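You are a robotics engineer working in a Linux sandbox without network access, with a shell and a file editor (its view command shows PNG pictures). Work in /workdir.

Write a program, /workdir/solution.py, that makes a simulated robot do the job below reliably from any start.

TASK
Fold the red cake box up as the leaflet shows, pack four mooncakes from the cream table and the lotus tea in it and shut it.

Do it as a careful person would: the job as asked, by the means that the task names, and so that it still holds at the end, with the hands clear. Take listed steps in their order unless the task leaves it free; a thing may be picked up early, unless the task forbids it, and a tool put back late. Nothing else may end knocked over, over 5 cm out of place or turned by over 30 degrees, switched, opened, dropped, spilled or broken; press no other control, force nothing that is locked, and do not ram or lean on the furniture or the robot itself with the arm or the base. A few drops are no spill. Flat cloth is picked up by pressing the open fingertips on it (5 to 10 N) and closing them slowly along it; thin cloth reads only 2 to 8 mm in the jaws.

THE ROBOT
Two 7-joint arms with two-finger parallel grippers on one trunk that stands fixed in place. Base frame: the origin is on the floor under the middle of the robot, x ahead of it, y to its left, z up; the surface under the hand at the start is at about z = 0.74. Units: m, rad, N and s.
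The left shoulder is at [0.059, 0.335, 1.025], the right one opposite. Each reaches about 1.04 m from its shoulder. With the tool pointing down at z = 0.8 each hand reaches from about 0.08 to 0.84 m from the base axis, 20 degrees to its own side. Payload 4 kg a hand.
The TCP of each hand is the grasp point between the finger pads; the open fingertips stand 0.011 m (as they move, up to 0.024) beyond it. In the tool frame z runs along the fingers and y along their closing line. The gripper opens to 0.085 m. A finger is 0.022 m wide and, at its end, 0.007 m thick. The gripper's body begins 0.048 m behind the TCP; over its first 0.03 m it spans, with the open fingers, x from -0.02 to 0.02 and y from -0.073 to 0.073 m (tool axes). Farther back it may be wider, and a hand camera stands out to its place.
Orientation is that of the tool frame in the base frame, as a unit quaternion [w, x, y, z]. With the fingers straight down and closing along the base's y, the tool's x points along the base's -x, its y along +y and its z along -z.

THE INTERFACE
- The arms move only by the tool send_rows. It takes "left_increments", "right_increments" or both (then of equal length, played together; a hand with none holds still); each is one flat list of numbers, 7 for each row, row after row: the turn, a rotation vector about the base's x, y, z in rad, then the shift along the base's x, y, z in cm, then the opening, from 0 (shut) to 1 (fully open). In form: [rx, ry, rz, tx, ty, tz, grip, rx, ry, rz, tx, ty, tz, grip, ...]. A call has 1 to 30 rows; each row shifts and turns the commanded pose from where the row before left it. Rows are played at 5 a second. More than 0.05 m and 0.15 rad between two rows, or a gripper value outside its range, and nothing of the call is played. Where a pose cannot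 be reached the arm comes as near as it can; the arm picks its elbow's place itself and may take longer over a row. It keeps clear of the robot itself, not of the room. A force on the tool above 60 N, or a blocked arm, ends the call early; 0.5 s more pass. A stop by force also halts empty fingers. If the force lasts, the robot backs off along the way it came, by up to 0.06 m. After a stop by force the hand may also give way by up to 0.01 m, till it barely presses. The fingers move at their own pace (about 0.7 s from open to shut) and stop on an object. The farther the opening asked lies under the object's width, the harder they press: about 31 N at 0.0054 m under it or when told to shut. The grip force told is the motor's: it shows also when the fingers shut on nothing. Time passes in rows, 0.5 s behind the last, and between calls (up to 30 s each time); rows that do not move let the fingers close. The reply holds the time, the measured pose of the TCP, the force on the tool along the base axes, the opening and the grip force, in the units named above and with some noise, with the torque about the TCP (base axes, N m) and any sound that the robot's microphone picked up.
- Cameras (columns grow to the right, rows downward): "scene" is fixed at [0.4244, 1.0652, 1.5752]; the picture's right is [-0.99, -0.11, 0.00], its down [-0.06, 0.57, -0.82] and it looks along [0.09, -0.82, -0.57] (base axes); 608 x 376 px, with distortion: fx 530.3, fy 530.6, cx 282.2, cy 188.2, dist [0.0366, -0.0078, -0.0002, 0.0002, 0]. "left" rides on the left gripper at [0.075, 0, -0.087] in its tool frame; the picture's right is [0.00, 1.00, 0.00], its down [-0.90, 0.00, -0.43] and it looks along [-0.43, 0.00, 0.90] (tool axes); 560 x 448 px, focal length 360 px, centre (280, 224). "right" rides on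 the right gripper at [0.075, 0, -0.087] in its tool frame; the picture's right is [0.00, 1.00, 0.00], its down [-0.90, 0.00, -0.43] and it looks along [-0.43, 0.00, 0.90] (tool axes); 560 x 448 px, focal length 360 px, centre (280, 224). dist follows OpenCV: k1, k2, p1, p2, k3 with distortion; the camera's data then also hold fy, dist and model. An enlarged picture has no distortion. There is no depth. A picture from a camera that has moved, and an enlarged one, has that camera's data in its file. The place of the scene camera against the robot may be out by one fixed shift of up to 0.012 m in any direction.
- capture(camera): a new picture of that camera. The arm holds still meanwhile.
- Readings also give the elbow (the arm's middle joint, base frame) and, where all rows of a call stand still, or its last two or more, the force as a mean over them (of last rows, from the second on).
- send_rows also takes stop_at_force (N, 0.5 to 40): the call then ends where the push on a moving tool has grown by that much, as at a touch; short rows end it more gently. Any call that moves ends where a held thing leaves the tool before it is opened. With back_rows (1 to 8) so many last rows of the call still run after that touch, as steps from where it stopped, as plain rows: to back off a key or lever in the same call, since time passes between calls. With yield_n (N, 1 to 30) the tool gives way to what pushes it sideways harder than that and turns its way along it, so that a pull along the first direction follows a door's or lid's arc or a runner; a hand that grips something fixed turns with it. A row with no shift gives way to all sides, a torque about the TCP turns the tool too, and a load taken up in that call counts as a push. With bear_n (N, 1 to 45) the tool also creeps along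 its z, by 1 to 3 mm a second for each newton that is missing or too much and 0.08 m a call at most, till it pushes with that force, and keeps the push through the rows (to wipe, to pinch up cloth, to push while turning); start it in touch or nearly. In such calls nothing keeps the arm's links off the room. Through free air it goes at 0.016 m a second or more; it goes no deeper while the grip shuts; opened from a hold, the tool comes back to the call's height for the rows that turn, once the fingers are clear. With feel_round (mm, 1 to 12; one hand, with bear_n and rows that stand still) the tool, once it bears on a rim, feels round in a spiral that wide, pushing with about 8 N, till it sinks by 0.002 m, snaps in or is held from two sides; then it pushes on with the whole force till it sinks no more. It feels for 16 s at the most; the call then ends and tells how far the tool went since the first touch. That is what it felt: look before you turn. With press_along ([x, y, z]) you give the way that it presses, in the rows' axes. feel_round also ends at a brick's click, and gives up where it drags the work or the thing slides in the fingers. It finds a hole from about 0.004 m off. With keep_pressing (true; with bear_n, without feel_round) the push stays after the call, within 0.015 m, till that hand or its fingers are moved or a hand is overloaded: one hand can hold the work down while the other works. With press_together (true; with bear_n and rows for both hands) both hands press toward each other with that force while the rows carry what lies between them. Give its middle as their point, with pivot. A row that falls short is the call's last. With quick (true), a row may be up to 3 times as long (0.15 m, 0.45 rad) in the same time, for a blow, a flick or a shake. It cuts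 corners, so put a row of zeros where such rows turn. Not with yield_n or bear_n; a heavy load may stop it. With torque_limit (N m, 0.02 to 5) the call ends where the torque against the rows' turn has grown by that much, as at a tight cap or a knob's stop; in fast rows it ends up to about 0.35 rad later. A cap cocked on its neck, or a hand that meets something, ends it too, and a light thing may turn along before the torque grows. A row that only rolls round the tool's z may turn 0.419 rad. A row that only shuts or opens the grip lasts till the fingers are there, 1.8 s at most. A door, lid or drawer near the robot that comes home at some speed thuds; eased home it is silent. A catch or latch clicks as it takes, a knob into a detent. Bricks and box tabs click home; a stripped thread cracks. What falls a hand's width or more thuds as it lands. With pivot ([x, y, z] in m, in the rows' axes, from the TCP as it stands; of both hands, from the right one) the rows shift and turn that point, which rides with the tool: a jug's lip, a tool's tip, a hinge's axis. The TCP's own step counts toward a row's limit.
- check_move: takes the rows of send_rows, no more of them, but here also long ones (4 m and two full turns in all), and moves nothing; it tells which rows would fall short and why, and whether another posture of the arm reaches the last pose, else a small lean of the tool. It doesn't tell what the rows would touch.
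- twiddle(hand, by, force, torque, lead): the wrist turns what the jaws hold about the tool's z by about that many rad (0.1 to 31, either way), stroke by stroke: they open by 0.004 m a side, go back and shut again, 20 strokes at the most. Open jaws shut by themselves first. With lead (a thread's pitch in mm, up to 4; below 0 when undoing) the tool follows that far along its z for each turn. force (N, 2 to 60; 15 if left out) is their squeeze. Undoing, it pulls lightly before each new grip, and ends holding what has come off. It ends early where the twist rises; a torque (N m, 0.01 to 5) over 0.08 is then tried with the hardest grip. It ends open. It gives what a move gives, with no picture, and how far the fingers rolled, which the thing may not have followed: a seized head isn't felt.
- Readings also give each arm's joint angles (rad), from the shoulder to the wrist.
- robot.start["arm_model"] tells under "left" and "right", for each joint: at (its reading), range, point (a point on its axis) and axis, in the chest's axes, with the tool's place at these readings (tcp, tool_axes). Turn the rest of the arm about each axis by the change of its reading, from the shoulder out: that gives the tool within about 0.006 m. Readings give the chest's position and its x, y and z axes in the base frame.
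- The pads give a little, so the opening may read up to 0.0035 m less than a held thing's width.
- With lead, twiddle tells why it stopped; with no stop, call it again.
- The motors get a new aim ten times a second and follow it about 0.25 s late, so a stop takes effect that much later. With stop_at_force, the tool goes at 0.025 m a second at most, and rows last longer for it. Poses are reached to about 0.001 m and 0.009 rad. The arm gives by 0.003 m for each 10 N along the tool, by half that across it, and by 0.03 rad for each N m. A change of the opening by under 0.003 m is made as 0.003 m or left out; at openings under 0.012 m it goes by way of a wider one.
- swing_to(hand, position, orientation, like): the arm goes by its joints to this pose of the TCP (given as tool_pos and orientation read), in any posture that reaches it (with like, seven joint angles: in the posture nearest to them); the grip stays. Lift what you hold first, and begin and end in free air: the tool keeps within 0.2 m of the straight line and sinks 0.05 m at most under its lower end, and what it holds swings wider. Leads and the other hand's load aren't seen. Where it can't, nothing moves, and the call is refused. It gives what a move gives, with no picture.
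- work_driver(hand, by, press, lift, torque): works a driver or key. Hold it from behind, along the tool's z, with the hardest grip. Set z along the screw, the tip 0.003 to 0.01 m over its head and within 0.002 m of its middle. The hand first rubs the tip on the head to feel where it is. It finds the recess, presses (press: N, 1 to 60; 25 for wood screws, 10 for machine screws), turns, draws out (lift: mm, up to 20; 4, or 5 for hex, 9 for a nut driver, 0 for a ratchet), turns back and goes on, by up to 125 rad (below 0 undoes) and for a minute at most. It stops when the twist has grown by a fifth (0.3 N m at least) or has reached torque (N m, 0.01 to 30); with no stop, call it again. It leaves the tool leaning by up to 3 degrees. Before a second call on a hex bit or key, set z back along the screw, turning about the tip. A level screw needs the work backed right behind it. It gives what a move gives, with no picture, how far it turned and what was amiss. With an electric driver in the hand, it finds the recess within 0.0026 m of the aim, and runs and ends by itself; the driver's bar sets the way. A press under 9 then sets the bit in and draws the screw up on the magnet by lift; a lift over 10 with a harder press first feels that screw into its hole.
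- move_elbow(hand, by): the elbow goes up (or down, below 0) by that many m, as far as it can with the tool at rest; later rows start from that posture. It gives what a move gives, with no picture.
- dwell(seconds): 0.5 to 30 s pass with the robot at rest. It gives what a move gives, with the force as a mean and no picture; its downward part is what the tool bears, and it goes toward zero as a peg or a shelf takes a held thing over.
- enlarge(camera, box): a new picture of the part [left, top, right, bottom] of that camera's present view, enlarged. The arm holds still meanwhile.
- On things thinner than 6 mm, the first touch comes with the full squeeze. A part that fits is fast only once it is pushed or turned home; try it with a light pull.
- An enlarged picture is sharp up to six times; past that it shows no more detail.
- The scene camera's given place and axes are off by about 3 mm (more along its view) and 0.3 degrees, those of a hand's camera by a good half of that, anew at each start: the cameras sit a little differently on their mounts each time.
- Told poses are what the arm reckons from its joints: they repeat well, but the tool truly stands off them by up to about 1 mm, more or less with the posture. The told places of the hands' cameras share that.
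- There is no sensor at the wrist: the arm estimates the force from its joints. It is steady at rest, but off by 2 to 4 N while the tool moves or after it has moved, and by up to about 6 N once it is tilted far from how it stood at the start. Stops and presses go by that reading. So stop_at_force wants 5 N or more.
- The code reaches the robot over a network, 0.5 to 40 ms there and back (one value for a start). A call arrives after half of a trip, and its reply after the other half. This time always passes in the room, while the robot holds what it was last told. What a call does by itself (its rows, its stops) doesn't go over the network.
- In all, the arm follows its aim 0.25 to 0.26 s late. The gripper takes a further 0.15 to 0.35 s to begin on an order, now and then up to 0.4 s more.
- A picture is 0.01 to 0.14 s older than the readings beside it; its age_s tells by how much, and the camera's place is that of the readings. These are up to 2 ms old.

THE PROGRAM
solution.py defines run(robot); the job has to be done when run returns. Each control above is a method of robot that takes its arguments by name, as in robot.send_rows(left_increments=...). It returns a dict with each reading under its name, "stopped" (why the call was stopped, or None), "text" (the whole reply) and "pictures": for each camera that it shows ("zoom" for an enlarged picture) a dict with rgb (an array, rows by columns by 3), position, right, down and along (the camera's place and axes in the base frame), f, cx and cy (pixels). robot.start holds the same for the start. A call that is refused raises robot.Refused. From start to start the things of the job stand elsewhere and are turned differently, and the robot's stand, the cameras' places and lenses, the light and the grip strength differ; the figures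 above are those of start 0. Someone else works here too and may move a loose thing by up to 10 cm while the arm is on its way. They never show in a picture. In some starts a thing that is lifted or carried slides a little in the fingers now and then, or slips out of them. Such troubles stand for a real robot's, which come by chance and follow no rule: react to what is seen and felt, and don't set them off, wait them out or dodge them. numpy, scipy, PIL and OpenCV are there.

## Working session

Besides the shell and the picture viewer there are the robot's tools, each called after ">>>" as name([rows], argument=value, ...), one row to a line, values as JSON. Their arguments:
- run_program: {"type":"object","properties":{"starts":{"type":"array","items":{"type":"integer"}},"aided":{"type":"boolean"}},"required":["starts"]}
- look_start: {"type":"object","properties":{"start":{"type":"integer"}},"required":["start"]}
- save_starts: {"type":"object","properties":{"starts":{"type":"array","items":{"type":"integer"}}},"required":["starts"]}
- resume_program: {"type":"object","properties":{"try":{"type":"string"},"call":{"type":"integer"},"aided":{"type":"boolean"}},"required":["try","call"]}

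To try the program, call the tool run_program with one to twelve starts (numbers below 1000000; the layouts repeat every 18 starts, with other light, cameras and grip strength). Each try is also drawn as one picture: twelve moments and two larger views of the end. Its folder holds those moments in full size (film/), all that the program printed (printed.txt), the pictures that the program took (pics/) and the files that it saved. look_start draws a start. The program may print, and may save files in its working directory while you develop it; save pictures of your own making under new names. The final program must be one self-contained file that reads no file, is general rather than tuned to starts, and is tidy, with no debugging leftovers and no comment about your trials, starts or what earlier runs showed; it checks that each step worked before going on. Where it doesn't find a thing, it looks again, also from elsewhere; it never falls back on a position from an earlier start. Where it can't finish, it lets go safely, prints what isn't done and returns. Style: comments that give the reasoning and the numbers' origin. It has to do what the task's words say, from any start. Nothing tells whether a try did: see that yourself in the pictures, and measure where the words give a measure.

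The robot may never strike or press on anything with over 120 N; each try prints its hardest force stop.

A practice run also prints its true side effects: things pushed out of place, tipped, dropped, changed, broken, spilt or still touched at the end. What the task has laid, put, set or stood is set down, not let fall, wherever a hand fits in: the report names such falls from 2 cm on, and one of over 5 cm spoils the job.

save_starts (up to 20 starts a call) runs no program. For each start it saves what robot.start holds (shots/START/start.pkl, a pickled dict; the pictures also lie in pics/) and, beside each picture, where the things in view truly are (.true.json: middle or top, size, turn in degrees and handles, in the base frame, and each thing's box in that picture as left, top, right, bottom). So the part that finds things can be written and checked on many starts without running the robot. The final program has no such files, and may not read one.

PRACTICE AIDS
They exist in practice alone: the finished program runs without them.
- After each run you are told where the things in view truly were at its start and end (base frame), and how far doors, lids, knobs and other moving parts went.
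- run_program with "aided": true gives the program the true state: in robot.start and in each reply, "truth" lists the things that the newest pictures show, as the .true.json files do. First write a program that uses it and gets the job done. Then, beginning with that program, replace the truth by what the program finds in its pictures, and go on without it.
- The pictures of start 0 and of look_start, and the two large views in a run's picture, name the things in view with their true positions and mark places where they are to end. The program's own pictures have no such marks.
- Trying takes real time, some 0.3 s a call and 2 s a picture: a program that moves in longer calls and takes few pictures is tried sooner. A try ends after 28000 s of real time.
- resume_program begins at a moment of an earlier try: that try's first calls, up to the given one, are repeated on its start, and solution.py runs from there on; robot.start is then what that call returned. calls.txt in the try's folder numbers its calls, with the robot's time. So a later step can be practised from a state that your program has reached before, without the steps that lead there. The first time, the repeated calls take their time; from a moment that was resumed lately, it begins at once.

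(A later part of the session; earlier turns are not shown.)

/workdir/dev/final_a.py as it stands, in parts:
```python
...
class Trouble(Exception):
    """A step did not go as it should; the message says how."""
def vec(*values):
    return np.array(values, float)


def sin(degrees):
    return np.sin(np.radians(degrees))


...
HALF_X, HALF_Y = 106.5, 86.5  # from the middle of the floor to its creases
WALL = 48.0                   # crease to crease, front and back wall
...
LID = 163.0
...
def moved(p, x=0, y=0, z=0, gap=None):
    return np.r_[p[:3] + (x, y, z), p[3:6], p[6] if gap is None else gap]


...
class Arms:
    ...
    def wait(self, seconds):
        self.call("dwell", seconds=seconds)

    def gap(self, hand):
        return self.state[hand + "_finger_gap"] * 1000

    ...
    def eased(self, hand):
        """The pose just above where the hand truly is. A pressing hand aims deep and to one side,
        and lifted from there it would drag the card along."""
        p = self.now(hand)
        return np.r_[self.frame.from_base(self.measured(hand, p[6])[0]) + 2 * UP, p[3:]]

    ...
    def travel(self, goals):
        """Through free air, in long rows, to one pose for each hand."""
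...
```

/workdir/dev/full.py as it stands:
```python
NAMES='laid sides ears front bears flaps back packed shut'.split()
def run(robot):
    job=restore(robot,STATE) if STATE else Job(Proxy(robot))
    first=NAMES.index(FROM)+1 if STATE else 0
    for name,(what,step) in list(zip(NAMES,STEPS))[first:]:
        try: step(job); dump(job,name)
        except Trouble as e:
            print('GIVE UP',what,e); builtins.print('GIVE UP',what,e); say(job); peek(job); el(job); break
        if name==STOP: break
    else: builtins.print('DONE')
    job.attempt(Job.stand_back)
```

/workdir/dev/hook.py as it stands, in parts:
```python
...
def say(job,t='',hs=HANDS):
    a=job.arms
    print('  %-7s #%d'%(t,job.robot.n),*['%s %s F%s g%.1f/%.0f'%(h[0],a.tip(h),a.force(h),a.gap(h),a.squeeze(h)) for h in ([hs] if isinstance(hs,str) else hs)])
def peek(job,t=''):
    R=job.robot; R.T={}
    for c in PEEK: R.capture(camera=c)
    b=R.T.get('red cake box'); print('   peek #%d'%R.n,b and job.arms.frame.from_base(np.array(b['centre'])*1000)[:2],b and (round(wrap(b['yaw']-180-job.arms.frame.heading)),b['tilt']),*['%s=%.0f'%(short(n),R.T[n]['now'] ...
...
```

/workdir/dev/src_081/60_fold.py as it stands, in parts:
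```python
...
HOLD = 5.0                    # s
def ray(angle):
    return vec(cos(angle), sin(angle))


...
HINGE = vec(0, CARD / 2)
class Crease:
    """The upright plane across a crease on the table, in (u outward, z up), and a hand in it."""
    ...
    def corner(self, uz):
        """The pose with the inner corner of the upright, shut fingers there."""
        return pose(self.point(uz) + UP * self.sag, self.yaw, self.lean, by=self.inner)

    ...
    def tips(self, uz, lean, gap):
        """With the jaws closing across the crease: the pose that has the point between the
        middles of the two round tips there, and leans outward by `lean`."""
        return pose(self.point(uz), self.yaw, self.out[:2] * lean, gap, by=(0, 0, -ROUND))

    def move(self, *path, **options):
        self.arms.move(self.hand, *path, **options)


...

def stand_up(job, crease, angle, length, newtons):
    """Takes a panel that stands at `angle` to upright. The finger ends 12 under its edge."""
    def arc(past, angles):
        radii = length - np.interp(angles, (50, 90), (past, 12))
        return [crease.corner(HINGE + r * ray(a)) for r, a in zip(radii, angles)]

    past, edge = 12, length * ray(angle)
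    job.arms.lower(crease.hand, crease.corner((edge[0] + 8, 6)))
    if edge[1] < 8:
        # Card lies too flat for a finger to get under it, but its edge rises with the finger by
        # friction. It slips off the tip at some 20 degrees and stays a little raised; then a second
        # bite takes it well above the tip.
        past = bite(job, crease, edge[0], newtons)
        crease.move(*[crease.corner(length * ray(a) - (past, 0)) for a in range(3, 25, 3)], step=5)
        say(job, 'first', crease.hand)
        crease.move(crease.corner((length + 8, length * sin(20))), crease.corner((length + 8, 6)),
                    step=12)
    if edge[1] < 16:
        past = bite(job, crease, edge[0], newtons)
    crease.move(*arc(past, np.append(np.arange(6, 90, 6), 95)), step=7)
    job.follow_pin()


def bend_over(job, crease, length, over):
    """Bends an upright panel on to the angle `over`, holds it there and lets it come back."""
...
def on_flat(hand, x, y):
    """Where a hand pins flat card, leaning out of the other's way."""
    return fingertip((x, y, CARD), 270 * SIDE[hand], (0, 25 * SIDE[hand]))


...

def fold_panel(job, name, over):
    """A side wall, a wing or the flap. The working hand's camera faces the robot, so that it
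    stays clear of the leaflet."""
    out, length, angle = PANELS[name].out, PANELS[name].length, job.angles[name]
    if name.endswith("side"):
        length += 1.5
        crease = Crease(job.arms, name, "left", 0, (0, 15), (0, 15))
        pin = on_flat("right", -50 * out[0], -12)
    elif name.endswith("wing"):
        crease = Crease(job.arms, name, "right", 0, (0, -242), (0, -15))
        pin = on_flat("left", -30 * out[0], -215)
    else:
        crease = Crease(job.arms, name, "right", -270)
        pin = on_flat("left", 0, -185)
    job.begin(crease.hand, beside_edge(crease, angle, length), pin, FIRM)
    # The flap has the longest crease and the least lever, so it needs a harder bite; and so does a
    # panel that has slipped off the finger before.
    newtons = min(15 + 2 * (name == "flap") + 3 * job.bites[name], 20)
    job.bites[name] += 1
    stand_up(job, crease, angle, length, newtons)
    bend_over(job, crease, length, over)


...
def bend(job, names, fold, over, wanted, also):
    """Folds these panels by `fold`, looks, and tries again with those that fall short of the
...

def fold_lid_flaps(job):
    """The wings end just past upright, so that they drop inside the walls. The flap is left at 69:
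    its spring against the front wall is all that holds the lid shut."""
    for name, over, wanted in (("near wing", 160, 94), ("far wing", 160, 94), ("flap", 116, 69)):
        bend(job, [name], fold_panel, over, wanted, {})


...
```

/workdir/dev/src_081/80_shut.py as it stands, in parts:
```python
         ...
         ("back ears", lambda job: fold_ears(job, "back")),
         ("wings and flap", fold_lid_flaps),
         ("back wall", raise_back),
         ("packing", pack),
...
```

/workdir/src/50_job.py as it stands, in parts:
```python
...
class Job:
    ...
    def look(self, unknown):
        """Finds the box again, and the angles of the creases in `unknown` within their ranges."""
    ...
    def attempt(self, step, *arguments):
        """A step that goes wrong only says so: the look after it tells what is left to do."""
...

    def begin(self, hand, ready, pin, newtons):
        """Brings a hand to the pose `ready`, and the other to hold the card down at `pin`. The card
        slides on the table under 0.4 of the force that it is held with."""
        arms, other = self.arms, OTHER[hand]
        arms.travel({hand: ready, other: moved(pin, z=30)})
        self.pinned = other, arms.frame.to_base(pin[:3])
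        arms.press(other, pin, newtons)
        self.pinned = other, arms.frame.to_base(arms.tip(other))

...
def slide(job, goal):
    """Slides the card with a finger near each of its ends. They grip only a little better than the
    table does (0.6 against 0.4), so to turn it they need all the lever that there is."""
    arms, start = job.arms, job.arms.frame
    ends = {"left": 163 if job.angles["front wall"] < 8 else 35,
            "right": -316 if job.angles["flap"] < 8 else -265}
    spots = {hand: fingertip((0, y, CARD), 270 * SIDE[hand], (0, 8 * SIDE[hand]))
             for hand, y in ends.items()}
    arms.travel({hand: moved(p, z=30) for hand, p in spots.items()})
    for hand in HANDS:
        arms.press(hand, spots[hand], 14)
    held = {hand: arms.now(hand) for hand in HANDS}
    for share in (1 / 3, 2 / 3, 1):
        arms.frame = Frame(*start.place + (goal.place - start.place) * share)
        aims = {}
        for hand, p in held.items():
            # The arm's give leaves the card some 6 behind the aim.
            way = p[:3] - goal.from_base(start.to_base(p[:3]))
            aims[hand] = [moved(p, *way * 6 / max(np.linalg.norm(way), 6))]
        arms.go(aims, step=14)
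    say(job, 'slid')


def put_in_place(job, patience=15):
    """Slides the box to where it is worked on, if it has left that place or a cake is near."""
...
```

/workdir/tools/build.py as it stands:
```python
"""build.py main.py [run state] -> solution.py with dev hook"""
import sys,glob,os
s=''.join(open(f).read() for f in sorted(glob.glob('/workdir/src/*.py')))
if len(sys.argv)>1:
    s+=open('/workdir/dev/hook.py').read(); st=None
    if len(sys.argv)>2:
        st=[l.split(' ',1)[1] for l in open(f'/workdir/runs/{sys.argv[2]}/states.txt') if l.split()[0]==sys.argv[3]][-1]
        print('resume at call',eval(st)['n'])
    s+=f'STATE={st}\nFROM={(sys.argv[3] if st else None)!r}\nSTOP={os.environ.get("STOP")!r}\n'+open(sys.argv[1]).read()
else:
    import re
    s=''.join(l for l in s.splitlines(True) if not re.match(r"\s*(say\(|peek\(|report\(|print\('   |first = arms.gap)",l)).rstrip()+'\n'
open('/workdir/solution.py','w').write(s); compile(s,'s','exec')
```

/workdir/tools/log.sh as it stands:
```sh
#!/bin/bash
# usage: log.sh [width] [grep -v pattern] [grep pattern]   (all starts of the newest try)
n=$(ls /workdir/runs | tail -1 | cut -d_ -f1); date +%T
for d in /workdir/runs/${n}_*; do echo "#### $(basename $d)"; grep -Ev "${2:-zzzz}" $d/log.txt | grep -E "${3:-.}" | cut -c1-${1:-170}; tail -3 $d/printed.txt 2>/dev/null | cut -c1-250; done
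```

>>> run_program(starts=[107,108,118,121,133,142])

```text
start 107: the program ran to its end; ended at 684 s after 380 calls; force stops 0; side effects: none; picture: runs/081_start107/film.png
truly, at the start (base frame, m): red cake box middle [0.56, 0.101, 0.741], turned 178.0 degrees; mooncake middle [0.732, 0.393, 0.753], turned -93.0 degrees; red cake box inside top [0.56, 0.1, 0.743], turned 178.0 degrees; mooncake middle [0.628, -0.398, 0.753], turned -175.0 degrees; mooncake middle [0.783, -0.306, 0.753], turned 62.0 degrees; mooncake middle [0.44, 0.322, 0.753], turned -67.0 degrees; lotus tea middle [0.77, -0.187, 0.754], turned 34.0 degrees; red cake box front wall middle [0.564, 0.212, 0.741], turned to -0.0 degrees (shut 90.0, open 0.0); red cake box wall top middle [0.565, 0.239, 0.741], turned to -0.0 degrees (shut 90.0, open 0.0); red cake box right front ear middle [0.434, 0.218, 0.741], turned to -0.0 degrees (shut 90.0, open 0.0); red cake box inner wall middle [0.566, 0.266, 0.741], turned to -0.0 degrees (shut 90.0, open 0.0); red cake box right side middle [0.43, 0.105, 0.741], turned to 0.0 degrees (shut 90.0, open 0.0); red cake box left front ear middle [0.694, 0.21, 0.741], turned to -0.0 degrees (shut 90.0, open 0.0); red cake box left side middle [0.691, 0.097, 0.741], turned to 0.0 degrees (shut 90.0, open 0.0); red cake box back wall middle [0.557, -0.009, 0.741], turned to -0.0 degrees (shut 90.0, open 0.0); red cake box right back ear middle [0.427, -0.005, 0.741], turned to 0.0 degrees (shut 90.0, open 0.0)
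truly, at the end (base frame, m): red cake box middle [0.554, 0.045, 0.741], turned 178.0 degrees; red cake box wall top middle [0.557, 0.128, 0.79], turned to 90.3 degrees (shut 90.0, open 0.0); red cake box lid middle [0.554, 0.04, 0.786], turned to 92.3 degrees (shut 90.0, open 0.0); red cake box front wall middle [0.558, 0.131, 0.766], turned to 89.4 degrees (shut 90.0, open 0.0); red cake box right lid wing middle [0.452, 0.046, 0.767], turned to 89.6 degrees (shut 90.0, open 0.0); red cake box right side middle [0.448, 0.048, 0.766], turned to 89.4 degrees (shut 90.0, open 0.0); red cake box left side middle [0.661, 0.041, 0.766], turned to 89.4 degrees (shut 90.0, open 0.0); red cake box back wall middle [0.551, -0.042, 0.766], turned to 90.0 degrees (shut 90.0, open 0.0)
truly, parts that move: red cake box front wall turns from 90 (shut) to 0 (open) degrees: -0 at the start, -0 to 94.2 on the way, 89.4 at the end; red cake box wall top turns from 90 (shut) to 0 (open) degrees: -0 at the start, -0.2 to 90.5 on the way, 90.3 at the end; red cake box right front ear turns from 90 (shut) to 0 (open) degrees: -0 at the start, -19.1 to 149.9 on the way, 89.6 at the end; red cake box inner wall turns from 90 (shut) to 0 (open) degrees: -0 at the start, -0.3 to 116.6 on the way, 88.9 at the end; red cake box right side turns from 90 (shut) to 0 (open) degrees: 0 at the start, 0 to 143 on the way, 89.4 at the end; red cake box left front ear turns from 90 (shut) to 0 (open) degrees: -0 at the start, -14 to 150.1 on the way, 89.6 at the end; red cake box left side turns from 90 (shut) to 0 (open) degrees: 0 at the start, 0 to 141.2 on the way, 89.4 at the end; red cake box back wall turns from 90 (shut) to 0 (open) degrees: -0 at the start, -1.6 to 90.6 on the way, 90 at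 the end
The box is folded, packed and shut.

start 108: the program ran to its end; ended at 623 s after 353 calls; force stops 0; side effects: none; picture: runs/081_start108/film.png
truly, at the start (base frame, m): red cake box middle [0.47, -0.036, 0.741], turned 178.0 degrees; mooncake middle [0.672, -0.312, 0.753], turned 13.0 degrees; red cake box inside top [0.47, -0.038, 0.743], turned 178.0 degrees; mooncake middle [0.484, -0.451, 0.753], turned -40.0 degrees; mooncake middle [0.463, 0.234, 0.753], turned -55.0 degrees; mooncake middle [0.596, 0.363, 0.753], turned -36.0 degrees; lotus tea middle [0.708, -0.171, 0.754], turned -85.0 degrees; red cake box lid middle [0.462, -0.252, 0.741], turned to 0.0 degrees (shut 90.0, open 0.0); red cake box lid flap middle [0.458, -0.353, 0.741], turned to 0.0 degrees (shut 90.0, open 0.0); red cake box left lid wing middle [0.583, -0.26, 0.741], turned to 0.0 degrees (shut 90.0, open 0.0); red cake box back wall middle [0.466, -0.147, 0.741], turned to -0.0 degrees (shut 90.0, open 0.0); red cake box inner wall middle [0.477, 0.129, 0.741], turned to -0.0 degrees (shut 90.0, open 0.0); red cake box right lid wing middle [0.342, -0.251, 0.741], turned to 0.0 degrees (shut 90.0, open 0.0); red cake box wall top middle [0.476, 0.102, 0.741], turned to -0.0 degrees (shut 90.0, open 0.0); red cake box left back ear middle [0.597, -0.151, 0.741], turned to 0.0 degrees (shut 90.0, open 0.0); red cake box front wall middle [0.475, 0.075, 0.741], turned to -0.0 degrees (shut 90.0, open 0.0)
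truly, at the end (base frame, m): red cake box middle [0.502, -0.01, 0.741], turned 180.0 degrees; red cake box wall top middle [0.503, 0.073, 0.79], turned to 88.9 degrees (shut 90.0, open 0.0); red cake box lid middle [0.502, -0.016, 0.786], turned to 93.0 degrees (shut 90.0, open 0.0); red cake box inner wall middle [0.503, 0.069, 0.766], turned to 90.3 degrees (shut 90.0, open 0.0); red cake box front wall middle [0.503, 0.077, 0.766], turned to 89.4 degrees (shut 90.0, open 0.0); red cake box right lid wing middle [0.4, -0.013, 0.767], turned to 90.2 degrees (shut 90.0, open 0.0); red cake box right side middle [0.395, -0.01, 0.766], turned to 89.5 degrees (shut 90.0, open 0.0); red cake box left side middle [0.609, -0.011, 0.766], turned to 89.5 degrees (shut 90.0, open 0.0); red cake box back wall middle [0.502, -0.097, 0.766], turned to 89.3 degrees (shut 90.0, open 0.0); box leaflet middle [0.846, 0.102, 0.873], turned -105.0 degrees
truly, parts that move: red cake box lid turns from 90 (shut) to 0 (open) degrees: 0 at the start, -10.2 to 93 on the way, 93 at the end; red cake box lid flap turns from 90 (shut) to 0 (open) degrees: 0 at the start, 0 to 117.7 on the way, 87 at the end; red cake box left lid wing turns from 90 (shut) to 0 (open) degrees: 0 at the start, 0 to 159.1 on the way, 92.1 at the end; red cake box back wall turns from 90 (shut) to 0 (open) degrees: -0 at the start, -1.6 to 90.6 on the way, 89.3 at the end; red cake box inner wall turns from 90 (shut) to 0 (open) degrees: -0 at the start, -0.2 to 117.8 on the way, 90.3 at the end; red cake box right lid wing turns from 90 (shut) to 0 (open) degrees: 0 at the start, 0 to 159.4 on the way, 90.2 at the end; red cake box wall top turns from 90 (shut) to 0 (open) degrees: -0 at the start, -0.2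 to 89.1 on the way, 88.9 at the end; red cake box left back ear turns from 90 (shut) to 0 (open) degrees: 0 at the start, -18.7 to 155.8 on the way, 89.5 at the end
The box is folded, packed and shut.

start 118: the program ran to its end; ended at 680 s after 377 calls; force stops 0; side effects: none; picture: runs/081_start118/film.png
truly, at the start (base frame, m): red cake box middle [0.572, 0.063, 0.741], turned -167.0 degrees; mooncake middle [0.693, 0.317, 0.753], turned -49.0 degrees; red cake box inside top [0.572, 0.061, 0.743], turned -167.0 degrees; mooncake middle [0.424, 0.387, 0.753], turned -90.0 degrees; mooncake middle [0.677, -0.285, 0.753], turned -114.0 degrees; mooncake middle [0.647, -0.401, 0.753], turned -69.0 degrees; lotus tea middle [0.849, -0.235, 0.754], turned 6.0 degrees; red cake box wall top middle [0.541, 0.198, 0.741], turned to -0.0 degrees (shut 90.0, open 0.0); red cake box front wall middle [0.547, 0.171, 0.741], turned to -0.0 degrees (shut 90.0, open 0.0); red cake box inner wall middle [0.536, 0.224, 0.741], turned to -0.0 degrees (shut 90.0, open 0.0); red cake box right front ear middle [0.42, 0.144, 0.741], turned to -0.0 degrees (shut 90.0, open 0.0); red cake box right side middle [0.444, 0.034, 0.741], turned to 0.0 degrees (shut 90.0, open 0.0); red cake box left front ear middle [0.674, 0.201, 0.741], turned to -0.0 degrees (shut 90.0, open 0.0); red cake box right lid wing middle [0.502, -0.178, 0.741], turned to 0.0 degrees (shut 90.0, open 0.0); red cake box left side middle [0.699, 0.091, 0.741], turned to 0.0 degrees (shut 90.0, open 0.0); red cake box right back ear middle [0.468, -0.073, 0.741], turned to 0.0 degrees (shut 90.0, open 0.0)
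truly, at the end (base frame, m): red cake box middle [0.561, 0.138, 0.741], turned -179.0 degrees; red cake box wall top middle [0.56, 0.222, 0.79], turned to 89.9 degrees (shut 90.0, open 0.0); red cake box lid middle [0.561, 0.133, 0.786], turned to 92.3 degrees (shut 90.0, open 0.0); red cake box inner wall middle [0.56, 0.218, 0.766], turned to 89.3 degrees (shut 90.0, open 0.0); red cake box front wall middle [0.56, 0.225, 0.766], turned to 89.4 degrees (shut 90.0, open 0.0); red cake box right lid wing middle [0.459, 0.134, 0.767], turned to 90.0 degrees (shut 90.0, open 0.0); red cake box right side middle [0.454, 0.137, 0.766], turned to 89.4 degrees (shut 90.0, open 0.0); red cake box left side middle [0.668, 0.14, 0.766], turned to 89.4 degrees (shut 90.0, open 0.0); red cake box back wall middle [0.562, 0.052, 0.766], turned to 90.0 degrees (shut 90.0, open 0.0); box leaflet middle [0.925, 0.093, 0.873], turned -78.0 degrees
truly, parts that move: red cake box wall top turns from 90 (shut) to 0 (open) degrees: -0 at the start, -0.3 to 90.1 on the way, 89.9 at the end; red cake box front wall turns from 90 (shut) to 0 (open) degrees: -0 at the start, -0 to 94.6 on the way, 89.4 at the end; red cake box inner wall turns from 90 (shut) to 0 (open) degrees: -0 at the start, -0.2 to 111.7 on the way, 89.3 at the end; red cake box right front ear turns from 90 (shut) to 0 (open) degrees: -0 at the start, -19.2 to 151.6 on the way, 89.6 at the end; red cake box right side turns from 90 (shut) to 0 (open) degrees: 0 at the start, 0 to 143 on the way, 89.4 at the end; red cake box left front ear turns from 90 (shut) to 0 (open) degrees: -0 at the start, -15 to 151.3 on the way, 89.6 at the end; red cake box right lid wing turns from 90 (shut) to 0 (open) degrees: 0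 at the start, 0 to 158.6 on the way, 90 at the end; red cake box left side turns from 90 (shut) to 0 (open) degrees: 0 at the start, 0 to 141.7 on the way, 89.4 at the end
The box is folded, packed and shut.

start 121: the program ran to its end; ended at 682 s after 392 calls; force stops 0; side effects: none; picture: runs/081_start121/film.png
truly, at the start (base frame, m): red cake box middle [0.607, 0.079, 0.742], turned 164.0 degrees; mooncake middle [0.615, -0.311, 0.753], turned -144.0 degrees; red cake box inside top [0.607, 0.077, 0.743], turned 164.0 degrees; mooncake middle [0.417, 0.453, 0.753], turned -113.0 degrees; mooncake middle [0.676, 0.351, 0.753], turned -33.0 degrees; mooncake middle [0.823, -0.209, 0.753], turned -19.0 degrees; lotus tea middle [0.741, -0.153, 0.754], turned 124.0 degrees; red cake box lid middle [0.546, -0.129, 0.741], turned to 0.0 degrees (shut 90.0, open 0.0); red cake box lid flap middle [0.518, -0.226, 0.741], turned to 0.0 degrees (shut 90.0, open 0.0); red cake box right lid wing middle [0.43, -0.098, 0.742], turned to 0.0 degrees (shut 90.0, open 0.0); red cake box back wall middle [0.576, -0.027, 0.742], turned to -0.0 degrees (shut 90.0, open 0.0); red cake box left lid wing middle [0.661, -0.166, 0.741], turned to 0.0 degrees (shut 90.0, open 0.0); red cake box right front ear middle [0.514, 0.224, 0.742], turned to -0.0 degrees (shut 90.0, open 0.0); red cake box right back ear middle [0.451, 0.01, 0.742], turned to 0.0 degrees (shut 90.0, open 0.0); red cake box right side middle [0.482, 0.116, 0.742], turned to -0.0 degrees (shut 90.0, open 0.0); red cake box left back ear middle [0.701, -0.064, 0.742], turned to 0.0 degrees (shut 90.0, open 0.0)
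truly, at the end (base frame, m): red cake box middle [0.524, 0.062, 0.741], turned 176.0 degrees; red cake box wall top middle [0.529, 0.146, 0.789], turned to 92.5 degrees (shut 90.0, open 0.0); red cake box lid middle [0.523, 0.056, 0.786], turned to 93.8 degrees (shut 90.0, open 0.0); red cake box front wall middle [0.529, 0.149, 0.766], turned to 89.4 degrees (shut 90.0, open 0.0); red cake box left lid wing middle [0.625, 0.052, 0.767], turned to 92.1 degrees (shut 90.0, open 0.0); red cake box right lid wing middle [0.421, 0.065, 0.767], turned to 89.2 degrees (shut 90.0, open 0.0); red cake box left side middle [0.63, 0.055, 0.766], turned to 89.5 degrees (shut 90.0, open 0.0); red cake box right side middle [0.417, 0.069, 0.766], turned to 89.5 degrees (shut 90.0, open 0.0); red cake box back wall middle [0.518, -0.025, 0.766], turned to 88.5 degrees (shut 90.0, open 0.0); box leaflet middle [0.882, 0.142, 0.873], turned -93.0 degrees
truly, parts that move: red cake box lid turns from 90 (shut) to 0 (open) degrees: 0 at the start, -16.5 to 93.8 on the way, 93.8 at the end; red cake box lid flap turns from 90 (shut) to 0 (open) degrees: 0 at the start, 0 to 116.8 on the way, 86.1 at the end; red cake box right lid wing turns from 90 (shut) to 0 (open) degrees: 0 at the start, 0 to 160 on the way, 89.2 at the end; red cake box back wall turns from 90 (shut) to 0 (open) degrees: -0 at the start, -1.6 to 90.6 on the way, 88.5 at the end; red cake box left lid wing turns from 90 (shut) to 0 (open) degrees: 0 at the start, 0 to 158.9 on the way, 92.1 at the end; red cake box right front ear turns from 90 (shut) to 0 (open) degrees: -0 at the start, -19.3 to 149.9 on the way, 89.6 at the end; red cake box right back ear turns from 90 (shut) to 0 (open) degrees: 0 at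 the start, -19.2 to 157.2 on the way, 89.5 at the end; red cake box right side turns from 90 (shut) to 0 (open) degrees: -0 at the start, -0 to 143.1 on the way, 89.5 at the end
The box is folded, packed and shut.

start 133: the program ran to its end; ended at 655 s after 367 calls; force stops 0; side effects: none; picture: runs/081_start133/film.png
truly, at the start (base frame, m): red cake box middle [0.641, 0.131, 0.741], turned 166.0 degrees; mooncake middle [0.576, 0.423, 0.753], turned -102.0 degrees; red cake box inside top [0.641, 0.129, 0.743], turned 166.0 degrees; mooncake middle [0.791, -0.306, 0.753], turned -157.0 degrees; mooncake middle [0.719, 0.398, 0.753], turned -74.0 degrees; mooncake middle [0.614, -0.274, 0.753], turned -67.0 degrees; lotus tea middle [0.804, -0.154, 0.754], turned 165.0 degrees; red cake box right front ear middle [0.541, 0.271, 0.741], turned to -0.0 degrees (shut 90.0, open 0.0); red cake box right side middle [0.514, 0.162, 0.741], turned to 0.0 degrees (shut 90.0, open 0.0); red cake box front wall middle [0.667, 0.238, 0.741], turned to -0.0 degrees (shut 90.0, open 0.0); red cake box wall top middle [0.674, 0.265, 0.741], turned to -0.0 degrees (shut 90.0, open 0.0); red cake box inner wall middle [0.68, 0.291, 0.741], turned to -0.0 degrees (shut 90.0, open 0.0); red cake box right back ear middle [0.488, 0.055, 0.741], turned to 0.0 degrees (shut 90.0, open 0.0); red cake box back wall middle [0.615, 0.023, 0.741], turned to -0.0 degrees (shut 90.0, open 0.0)
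truly, at the end (base frame, m): red cake box middle [0.614, 0.149, 0.741], turned 178.0 degrees; red cake box wall top middle [0.617, 0.233, 0.79], turned to 88.4 degrees (shut 90.0, open 0.0); red cake box lid middle [0.614, 0.144, 0.787], turned to 92.0 degrees (shut 90.0, open 0.0); red cake box inner wall middle [0.617, 0.229, 0.766], turned to 90.8 degrees (shut 90.0, open 0.0); red cake box front wall middle [0.617, 0.236, 0.766], turned to 89.4 degrees (shut 90.0, open 0.0); red cake box right lid wing middle [0.512, 0.15, 0.768], turned to 89.4 degrees (shut 90.0, open 0.0); red cake box right side middle [0.507, 0.153, 0.766], turned to 89.4 degrees (shut 90.0, open 0.0); red cake box left side middle [0.721, 0.145, 0.766], turned to 89.4 degrees (shut 90.0, open 0.0); red cake box back wall middle [0.611, 0.063, 0.766], turned to 90.0 degrees (shut 90.0, open 0.0); box leaflet middle [0.98, 0.121, 0.873], turned -83.0 degrees
truly, parts that move: red cake box right front ear turns from 90 (shut) to 0 (open) degrees: -0 at the start, -22.1 to 153.7 on the way, 89.6 at the end; red cake box right side turns from 90 (shut) to 0 (open) degrees: 0 at the start, 0 to 144.1 on the way, 89.4 at the end; red cake box front wall turns from 90 (shut) to 0 (open) degrees: -0 at the start, -0 to 93.9 on the way, 89.4 at the end; red cake box wall top turns from 90 (shut) to 0 (open) degrees: -0 at the start, -0.2 to 88.6 on the way, 88.4 at the end; red cake box inner wall turns from 90 (shut) to 0 (open) degrees: -0 at the start, -0.2 to 112.5 on the way, 90.8 at the end; red cake box right back ear turns from 90 (shut) to 0 (open) degrees: 0 at the start, -22 to 160.5 on the way, 89.6 at the end; red cake box back wall turns from 90 (shut) to 0 (open) degrees: -0 at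 the start, -1.6 to 90.6 on the way, 90 at the end; red cake box lid flap turns from 90 (shut) to 0 (open) degrees: 0 at the start, 0 to 117 on the way, 88.2 at the end
The box is folded, packed and shut.

start 142: the program ran to its end; ended at 639 s after 356 calls; force stops 0; side effects: none; picture: runs/081_start142/film.png
truly, at the start (base frame, m): red cake box middle [0.526, -0.033, 0.741], turned -177.0 degrees; mooncake middle [0.736, -0.302, 0.753], turned 91.0 degrees; red cake box inside top [0.526, -0.035, 0.743], turned -177.0 degrees; mooncake middle [0.427, 0.283, 0.753], turned -94.0 degrees; mooncake middle [0.724, -0.419, 0.753], turned -121.0 degrees; mooncake middle [0.552, 0.256, 0.753], turned -42.0 degrees; lotus tea middle [0.808, -0.228, 0.754], turned -167.0 degrees; red cake box inner wall middle [0.518, 0.131, 0.741], turned to -0.0 degrees (shut 90.0, open 0.0); red cake box wall top middle [0.519, 0.105, 0.741], turned to -0.0 degrees (shut 90.0, open 0.0); red cake box front wall middle [0.52, 0.077, 0.741], turned to -0.0 degrees (shut 90.0, open 0.0); red cake box left front ear middle [0.651, 0.085, 0.741], turned to -0.0 degrees (shut 90.0, open 0.0); red cake box right front ear middle [0.39, 0.072, 0.741], turned to -0.0 degrees (shut 90.0, open 0.0); red cake box right lid wing middle [0.416, -0.259, 0.741], turned to 0.0 degrees (shut 90.0, open 0.0); red cake box lid middle [0.537, -0.249, 0.741], turned to 0.0 degrees (shut 90.0, open 0.0); red cake box lid flap middle [0.542, -0.35, 0.741], turned to 0.0 degrees (shut 90.0, open 0.0); red cake box back wall middle [0.531, -0.144, 0.741], turned to -0.0 degrees (shut 90.0, open 0.0)
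truly, at the end (base frame, m): red cake box middle [0.555, -0.008, 0.741], turned -179.0 degrees; red cake box wall top middle [0.553, 0.075, 0.789], turned to 90.6 degrees (shut 90.0, open 0.0); red cake box lid middle [0.555, -0.014, 0.786], turned to 92.6 degrees (shut 90.0, open 0.0); red cake box front wall middle [0.553, 0.079, 0.766], turned to 89.4 degrees (shut 90.0, open 0.0); red cake box lid flap middle [0.553, 0.068, 0.763], turned to 87.5 degrees (shut 90.0, open 0.0); red cake box right lid wing middle [0.453, -0.014, 0.767], turned to 90.8 degrees (shut 90.0, open 0.0); red cake box left side middle [0.662, -0.006, 0.766], turned to 89.4 degrees (shut 90.0, open 0.0); red cake box right side middle [0.448, -0.011, 0.766], turned to 89.4 degrees (shut 90.0, open 0.0); red cake box back wall middle [0.557, -0.095, 0.766], turned to 89.7 degrees (shut 90.0, open 0.0); box leaflet middle [0.881, 0.052, 0.873], turned -72.0 degrees
truly, parts that move: red cake box inner wall turns from 90 (shut) to 0 (open) degrees: -0 at the start, -0.3 to 117.5 on the way, 88.6 at the end; red cake box wall top turns from 90 (shut) to 0 (open) degrees: -0 at the start, -0.3 to 90.8 on the way, 90.6 at the end; red cake box front wall turns from 90 (shut) to 0 (open) degrees: -0 at the start, -0 to 94.7 on the way, 89.4 at the end; red cake box left front ear turns from 90 (shut) to 0 (open) degrees: -0 at the start, -17.8 to 150.7 on the way, 89.6 at the end; red cake box right front ear turns from 90 (shut) to 0 (open) degrees: -0 at the start, -19.3 to 149.5 on the way, 89.6 at the end; red cake box right lid wing turns from 90 (shut) to 0 (open) degrees: 0 at the start, 0 to 159.6 on the way, 90.8 at the end; red cake box lid turns from 90 (shut) to 0 (open) degrees: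 0 at the start, -8.3 to 92.6 on the way, 92.6 at the end; red cake box lid flap turns from 90 (shut) to 0 (open) degrees: 0 at the start, 0 to 117.8 on the way, 87.5 at the end
The box is folded, packed and shut.
```

```bash
cd /workdir; cmp solution.py dev/final_a.py && echo same; ls runs | tail -7
```

```text
same
080_start17
081_start107
081_start108
081_start118
081_start121
081_start133
081_start142
```

View /workdir/runs/081_start107/film.png

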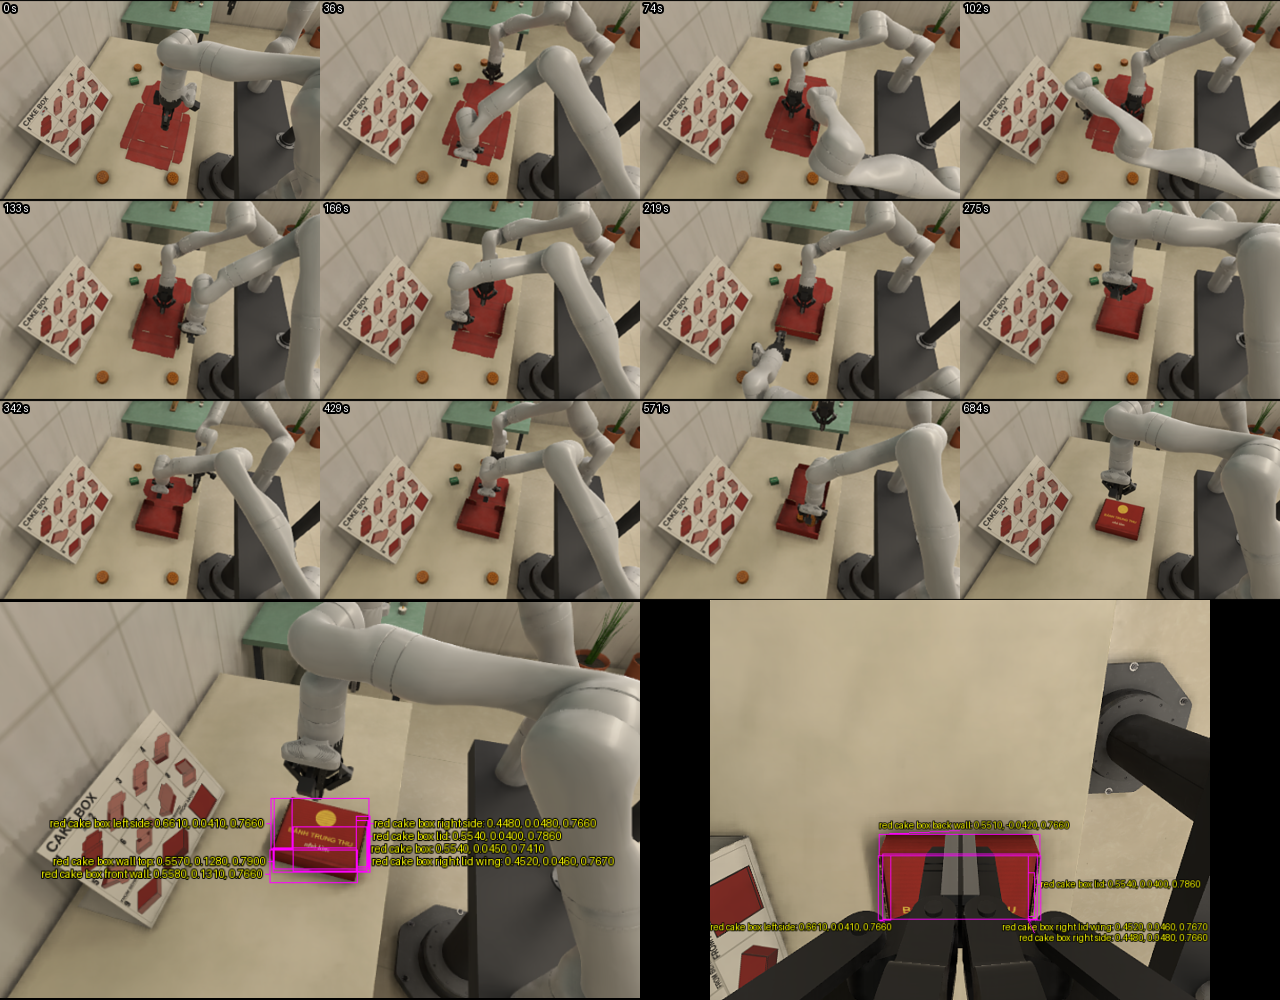

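```bash
cd /workdir && python3 - <<'E'
def sub(f,a,b):
    s=open(f).read(); assert s.count(a)==1,(f,a,s.count(a)); open(f,'w').write(s.replace(a,b))
F='src/60_fold.py'
sub(F,'''def stand_up(job, crease, angle, length, newtons):
    """Takes a panel that stands at `angle` to upright. The finger ends 12 under its edge."""''','''def stand_up(job, crease, angle, length, newtons, top=95):
    """Takes a panel that stands at `angle` to `top`. The finger ends 12 under its edge."""''')
sub(F,"np.append(np.arange(6, 90, 6), 95)","np.append(np.arange(6, top - 5, 6), top)")
sub(F,'''def fold_panel(job, name, over):
    """A side wall, a wing or the flap. The working hand's camera faces the robot, so that it
    stays clear of the leaflet."""
''','''def lift_panel(job, name, top=95):
    """A side wall, a wing or the flap; returns its crease and length. The working hand's camera
    faces the robot, so that it stays clear of the leaflet."""
''')
sub(F,'''    stand_up(job, crease, angle, length, newtons)
    bend_over(job, crease, length, over)
''','''    stand_up(job, crease, angle, length, newtons, top)
    return crease, length


def fold_panel(job, name, over):
    bend_over(job, *lift_panel(job, name), over)
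''')
sub(F,'''def fold_lid_flaps(job):''','''def crease_back_wall(job):
    """Flat card can't be pinched, so the flap is tipped up as a handle. By it the right hand swings
    the lid up till the back wall stands against its ears. The wall would not stay there, and the
    wings need the table under them, so the lid is then laid down again."""
    arms = job.arms
    flap, length = lift_panel(job, "flap", top=60)
    arms.wait(HOLD)
    flap.move(flap.corner((length + 10, 30)), flap.corner((length + 10, 90)), step=15)
    say(job, 'tab'); peek(job)
    arms.move("left", arms.eased("left"), moved(arms.eased("left"), z=110))
    flap, back = (Crease(arms, name, "right", -180) for name in ("flap", "back wall"))

    def swung(lid):
        """The flap is straightened on the way, which keeps the hand from leaning over the other
        one. A pull of 4 keeps the lid in line with the wall."""
        end = HINGE + (WALL + LID + 4 * sin(lid)) * ray(lid)
        return back.tips(end + 24 * ray(52 + 0.45 * lid), 38 - 0.45 * lid, 0)

    mouth = flap.tips((26, 19), 38, 34)
    outside = flap.tips(vec(26, 19) + 50 * ray(52), 38, 34)
    job.begin("right", moved(outside, z=40), on_flat("left", 0, -15), 27)
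    flap.move(outside, mouth, flap.tips((20, 21), 38, 20), *[swung(0)] * 4, step=12)
    say(job, 'grip'); peek(job)
    if not 1.5 < arms.gap("right") < 6:
        raise Trouble("the jaws missed the flap")
    flap.move(*map(swung, np.linspace(0, 100, 11)), step=15)
    say(job, 'top'); peek(job)
    arms.wait(HOLD)
    if not 1.5 < arms.gap("right") < 6:
        raise Trouble("the flap slipped out of the jaws")
    flap.move(*map(swung, np.linspace(100, 0, 11)), step=15)
    say(job, 'flat'); peek(job)
    arms.wait(HOLD)
    flap.move(*[flap.tips((20, 21), 38, 20)] * 3, outside, moved(outside, y=-20, z=50), step=12)
    say(job, 'free'); peek(job)


def fold_back_wall(job):
    for _ in range(4):
        put_in_place(job)
        done = job.attempt(crease_back_wall)
        job.look({"back wall": (-5, 70), "flap": (-5, 70)})
        if done:
            return
    raise Trouble("the back wall could not be swung up")


def fold_lid_flaps(job):''')
sub(F,"bend(job, [name], fold_panel, over, wanted, {})",'bend(job, [name], fold_panel, over, wanted, {"back wall": (-5, 45)})')
J='src/50_job.py'
sub(J,'''        arms.travel({hand: ready, other: moved(pin, z=30)})
''','''        arms.travel({hand: ready, other: self.above(pin)})
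''')
sub(J,'''    def begin(self, hand''','''    def above(self, p):
        """Over a pose on the card, clear of the lid where that has sprung up from the table."""
        return moved(p, z=30 + max(-HALF_Y - p[1], 0) * sin(max(self.angles["back wall"], 0)) * 1.3)

    def begin(self, hand''')
sub(J,"arms.travel({hand: moved(p, z=30) for hand, p in spots.items()})","arms.travel({hand: job.above(p) for hand, p in spots.items()})")
sub('src/80_shut.py','''         ("wings and flap", fold_lid_flaps),
         ("back wall", raise_back),''','''         ("back wall", fold_back_wall),
         ("wings and flap", fold_lid_flaps),
         ("raising the lid", raise_back),''')
sub('dev/hook.py',"bears flaps back","bears wall flaps back")
E
STOP=back python3 tools/build.py dev/full.py 079_start5 bears
```

```text
resume at call 160Traceback (most recent call last):
  File "<stdin>", line 87, in <module>
  File "<stdin>", line 2, in sub
AssertionError: ('dev/hook.py', 'bears flaps back', 0)
```

```bash
cd /workdir && grep -n "NAMES=" dev/*.py; grep -n "==" runs/079_start5/log.txt; grep -n "fold_back_wall" src/*.py
```

```text
dev/full.py:1:NAMES='laid sides ears front bears flaps back packed shut'.split()
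6:== laid #23 t=24 real 47
20:== sides #67 t=111 real 226
24:== ears #84 t=152 real 304
45:== front #142 t=260 real 525
49:== bears #160 t=302 real 624
74:== flaps #251 t=473 real 1006
78:== back #264 t=504 real 1072
121:== packed #372 t=646 real 1312
141:== shut #400 t=688 real 1421
src/60_fold.py:402:def fold_back_wall(job):
src/80_shut.py:115:         ("back wall", fold_back_wall),
```

```bash
cd /workdir && sed -i 's/bears flaps back/bears wall flaps back/' dev/full.py && STOP=back python3 tools/build.py dev/full.py 079_start5 bears
```

```text
resume at call 160
```

>>> resume_program(try="079_start5", call=160, aided=true)

```text
start 5: the program ran to its end; ended at 535 s after 119 calls; force stops 0; side effects: none; picture: runs/082_start5/film.png
truly, at the start (base frame, m): red cake box middle [0.583, 0.047, 0.741], turned 175.0 degrees; mooncake middle [0.509, -0.358, 0.753], turned -35.0 degrees; red cake box inside top [0.583, 0.045, 0.743], turned 175.0 degrees; mooncake middle [0.573, 0.379, 0.753], turned -97.0 degrees; mooncake middle [0.701, 0.313, 0.753], turned -80.0 degrees; mooncake middle [0.656, -0.351, 0.753], turned -80.0 degrees; lotus tea middle [0.747, -0.263, 0.754], turned 105.0 degrees; red cake box right front ear middle [0.462, 0.17, 0.741], turned to -0.0 degrees (shut 90.0, open 0.0); red cake box wall top middle [0.594, 0.184, 0.741], turned to -0.0 degrees (shut 90.0, open 0.0); red cake box front wall middle [0.592, 0.157, 0.741], turned to -0.0 degrees (shut 90.0, open 0.0); red cake box inner wall middle [0.597, 0.211, 0.741], turned to -0.0 degrees (shut 90.0, open 0.0); red cake box lid flap middle [0.556, -0.27, 0.741], turned to 0.0 degrees (shut 90.0, open 0.0); red cake box right side middle [0.453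, 0.058, 0.741], turned to 0.0 degrees (shut 90.0, open 0.0); red cake box lid middle [0.565, -0.169, 0.741], turned to 0.0 degrees (shut 90.0, open 0.0); red cake box right lid wing middle [0.444, -0.162, 0.741], turned to 0.0 degrees (shut 90.0, open 0.0); red cake box left lid wing middle [0.685, -0.182, 0.741], turned to 0.0 degrees (shut 90.0, open 0.0)
truly, at the end (base frame, m): red cake box middle [0.608, 0.064, 0.741], turned 180.0 degrees; mooncake middle [0.509, -0.358, 0.753], turned -35.0 degrees; red cake box inside top [0.608, 0.062, 0.743], turned 180.0 degrees; mooncake middle [0.573, 0.379, 0.753], turned -97.0 degrees; mooncake middle [0.701, 0.313, 0.753], turned -80.0 degrees; lotus tea middle [0.747, -0.263, 0.754], turned 105.0 degrees; red cake box lid flap middle [0.607, -0.18, 0.893], turned to 68.9 degrees (shut 90.0, open 0.0); red cake box lid middle [0.608, -0.123, 0.823], turned to -0.2 degrees (shut 90.0, open 0.0); red cake box left lid wing middle [0.708, -0.114, 0.84], turned to 93.7 degrees (shut 90.0, open 0.0); red cake box right lid wing middle [0.506, -0.113, 0.84], turned to 90.7 degrees (shut 90.0, open 0.0); red cake box wall top middle [0.609, 0.147, 0.789], turned to 91.7 degrees (shut 90.0, open 0.0); red cake box front wall middle [0.609, 0.151, 0.766], turned to 89.4 degrees (shut 90.0, open 0.0); red cake box inner wall middle [0.609, 0.144, 0.766], turned to 87.5 degrees (shut 90.0, open 0.0); red cake box left side middle [0.715, 0.064, 0.766], turned to 89.4 degrees (shut 90.0, open 0.0); red cake box right side middle [0.502, 0.064, 0.766], turned to 89.4 degrees (shut 90.0, open 0.0); red cake box back wall middle [0.608, -0.041, 0.757], turned to 39.3 degrees (shut 90.0, open 0.0)
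truly, parts that move: red cake box right front ear turns from 90 (shut) to 0 (open) degrees: -0 at the start, -20.5 to 149.8 on the way, 89.6 at the end; red cake box wall top turns from 90 (shut) to 0 (open) degrees: -0 at the start, -0.4 to 97.2 on the way, 91.7 at the end; red cake box front wall turns from 90 (shut) to 0 (open) degrees: -0 at the start, -0 to 92.3 on the way, 89.4 at the end; red cake box inner wall turns from 90 (shut) to 0 (open) degrees: -0 at the start, -0.2 to 109.3 on the way, 87.5 at the end; red cake box lid flap turns from 90 (shut) to 0 (open) degrees: 0 at the start, -4.4 to 119.8 on the way, 68.9 at the end; red cake box right side turns from 90 (shut) to 0 (open) degrees: 0 at the start, 0 to 143.5 on the way, 89.4 at the end; red cake box lid turns from 90 (shut) to 0 (open) degrees: 0 at the start, -8.9 to 11.3 on the way, -0.2 at the end; red cake box right lid wing turns from 90 (shut) to 0 (open) degrees: 0 at the start, 0 to 158.5 on the way, 90.7 at the end
```

```bash
cd /workdir && tools/log.sh 190 | sed -E 's/ (wt|iw|fs|ns|ffe|nfe)=-?[0-9]+//g'
```

```text
22:58:56
#### 082_start5
   bite [24.4 -1.4] [41.1  0.4] [16.8  3.5] [   1.8 -197.3    6.9] [-1.9  1.1 31.3]
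  first   #172 r [   0.4 -328.9   17.2] F[0.2 0.5 2. ] g0.0/28
   bite [21.8 -2.3] [39.4  0.7] [17.6  4.1] [   1.8 -195.7    6.8] [-0.4  2.  31.8]
  tab     #179 l [   1.9 -195.8    6.7] F[-0.4  2.6 32. ] g0.0/26 r [  -0.3 -359.4   90.5] F[1.  0.2 0.6] g0.0/28
   peek #180 [-0.7  0.3] (0, 0) bw=-0 l=0 f=25 fw=0 fbe=91 nw=0 nbe=90
  grip    #187 l [  1.3 -26.8   6.9] F[-3.1  0.8 25.7] g0.0/26 r [  -1.5 -309.4   18.6] F[0.2 2.2 1. ] g2.8/30
   peek #188 [0.3 0.3] (0, 0) fw=89 bw=0 f=50 fbe=91 nbe=90
  top     #190 l [  2.1 -27.7   6.9] F[-1.7 -0.2 24.4] g0.0/26 r [ -1.1 -50.1 229.2] F[  2.8  -4.6 -11.7] g3.2/31
   peek #191 [ 1.3 -0.7] (0, 0) fw=89 bw=91 l=11 f=-4 fbe=91 nbe=90
  flat    #194 l [  2.  -28.7   7. ] F[ 0.4 -1.9 23.3] g0.0/26 r [  -0.4 -312.2   20.5] F[-2.3 -1.4  2.3] g3.2/31
   peek #195 [ 1.4 -1.7] (0, 0) fw=89 bw=1 f=50 fbe=91 nbe=90
  free    #197 l [  2.  -28.6   7. ] F[ 0.2 -1.7 23.3] g0.0/26 r [  -1.7 -372.9  105.8] F[-1.7  1.4 -1.3] g34.4/0
   peek #198 [ 1.4 -1.7] (0, 0) fw=89 bw=3 f=26 fbe=91 nbe=90
look #202 t=381 p7 [609.4  64.7  -0.4] err[ 2.4 -0.3 -0.4] bw=2/? f=26/26 (fs 89)
== wall #202 t=381 real 778
   bite [29.5 -0.8] [40.9 -0.8] [18.   5.6] [  31.2 -226.9    6.8] [ 1.  -0.6 26. ]
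  first   #213 r [-149.7 -242.7   15.5] F[-16.5  -1.7   0.5] g0.0/26
   bite [28.3 -1.1] [39.6 -0.6] [15.8  4.8] [  32.2 -226.9    6.8] [ 0.8 -0.6 26.1]
   over 160 aim 164 is 160.1 [-27.   11.4] [-1.8 -0.8  4.8] [608.8  65.   -0.4]
look #224 t=425 p9 [609.8  63.7  -0.4] err[ 1.8 -1.3 -0.4] bw=4/4 (fs 89) nw=91/92
   bite [28.6 -4.9] [38.4 -0.4] [18.1  1.7] [ -30.5 -226.5    7. ] [-0.8  2.4 33. ]
  first   #235 r [ 139.7 -241.4   18. ] F[0.1 0.9 1.1] g0.0/28
   bite [29.9 -5.1] [39.4 -0.1] [17.2  2.2] [ -28.9 -226.5    6.8] [-1.7  2.4 33.3]
   over 160 aim 164 is 158.3 [-26.5  12.1] [0.2 0.1 6.1] [606.8  63.5  -0.4]
   over 160 aim 167 is 160.1 [-27.   11.3] [ 0.3 -0.2  6.2] [606.8  63.5  -0.4]
look #247 t=470 p11 [609.5  64.2  -0.8] err[1.5 0.2 0.2] bw=4/? (fs 89) fw=92/94
   over 116 aim 120 is 114.0 [-10.1  26.4] [ 1.  -4.5  2.7] [609.5  64.2  -0.8]
   over 116 aim 123 is 118.2 [-11.9  25.4] [ 0.9 -4.2  2.9] [609.5  64.2  -0.8]
   off [('left', array([-2.2, -1.1,  1.7])), ('right', array([-2.4,  0.9, -0. ]))]
look #265 t=502 p13 [610.   63.7  -0.9] err[ 2.  -0.3  0.1] bw=4/? f=71/69 (fs 89)
== flaps #265 t=502 real 1022
  grip    #271 l [61.3  9.7  5.8] F[-1.3  1.4 22.6] g0.0/26 r [-101.9 -184.    26.3] F[-2.3  0.3 -0.5] g2.8/31
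  top     #272 l [61.5  9.7  5.8] F[-0.6  1.1 22.1] g0.0/26 r [-101.9  -76.7  101.3] F[-5.  -5.8  4.5] g3.2/31
look #278 t=534 p15 [611.   62.7  -0.7] err[ 3.  -1.3 -0.7] bw=40/? (fs 89)
== back #278 t=534 real 1091
```

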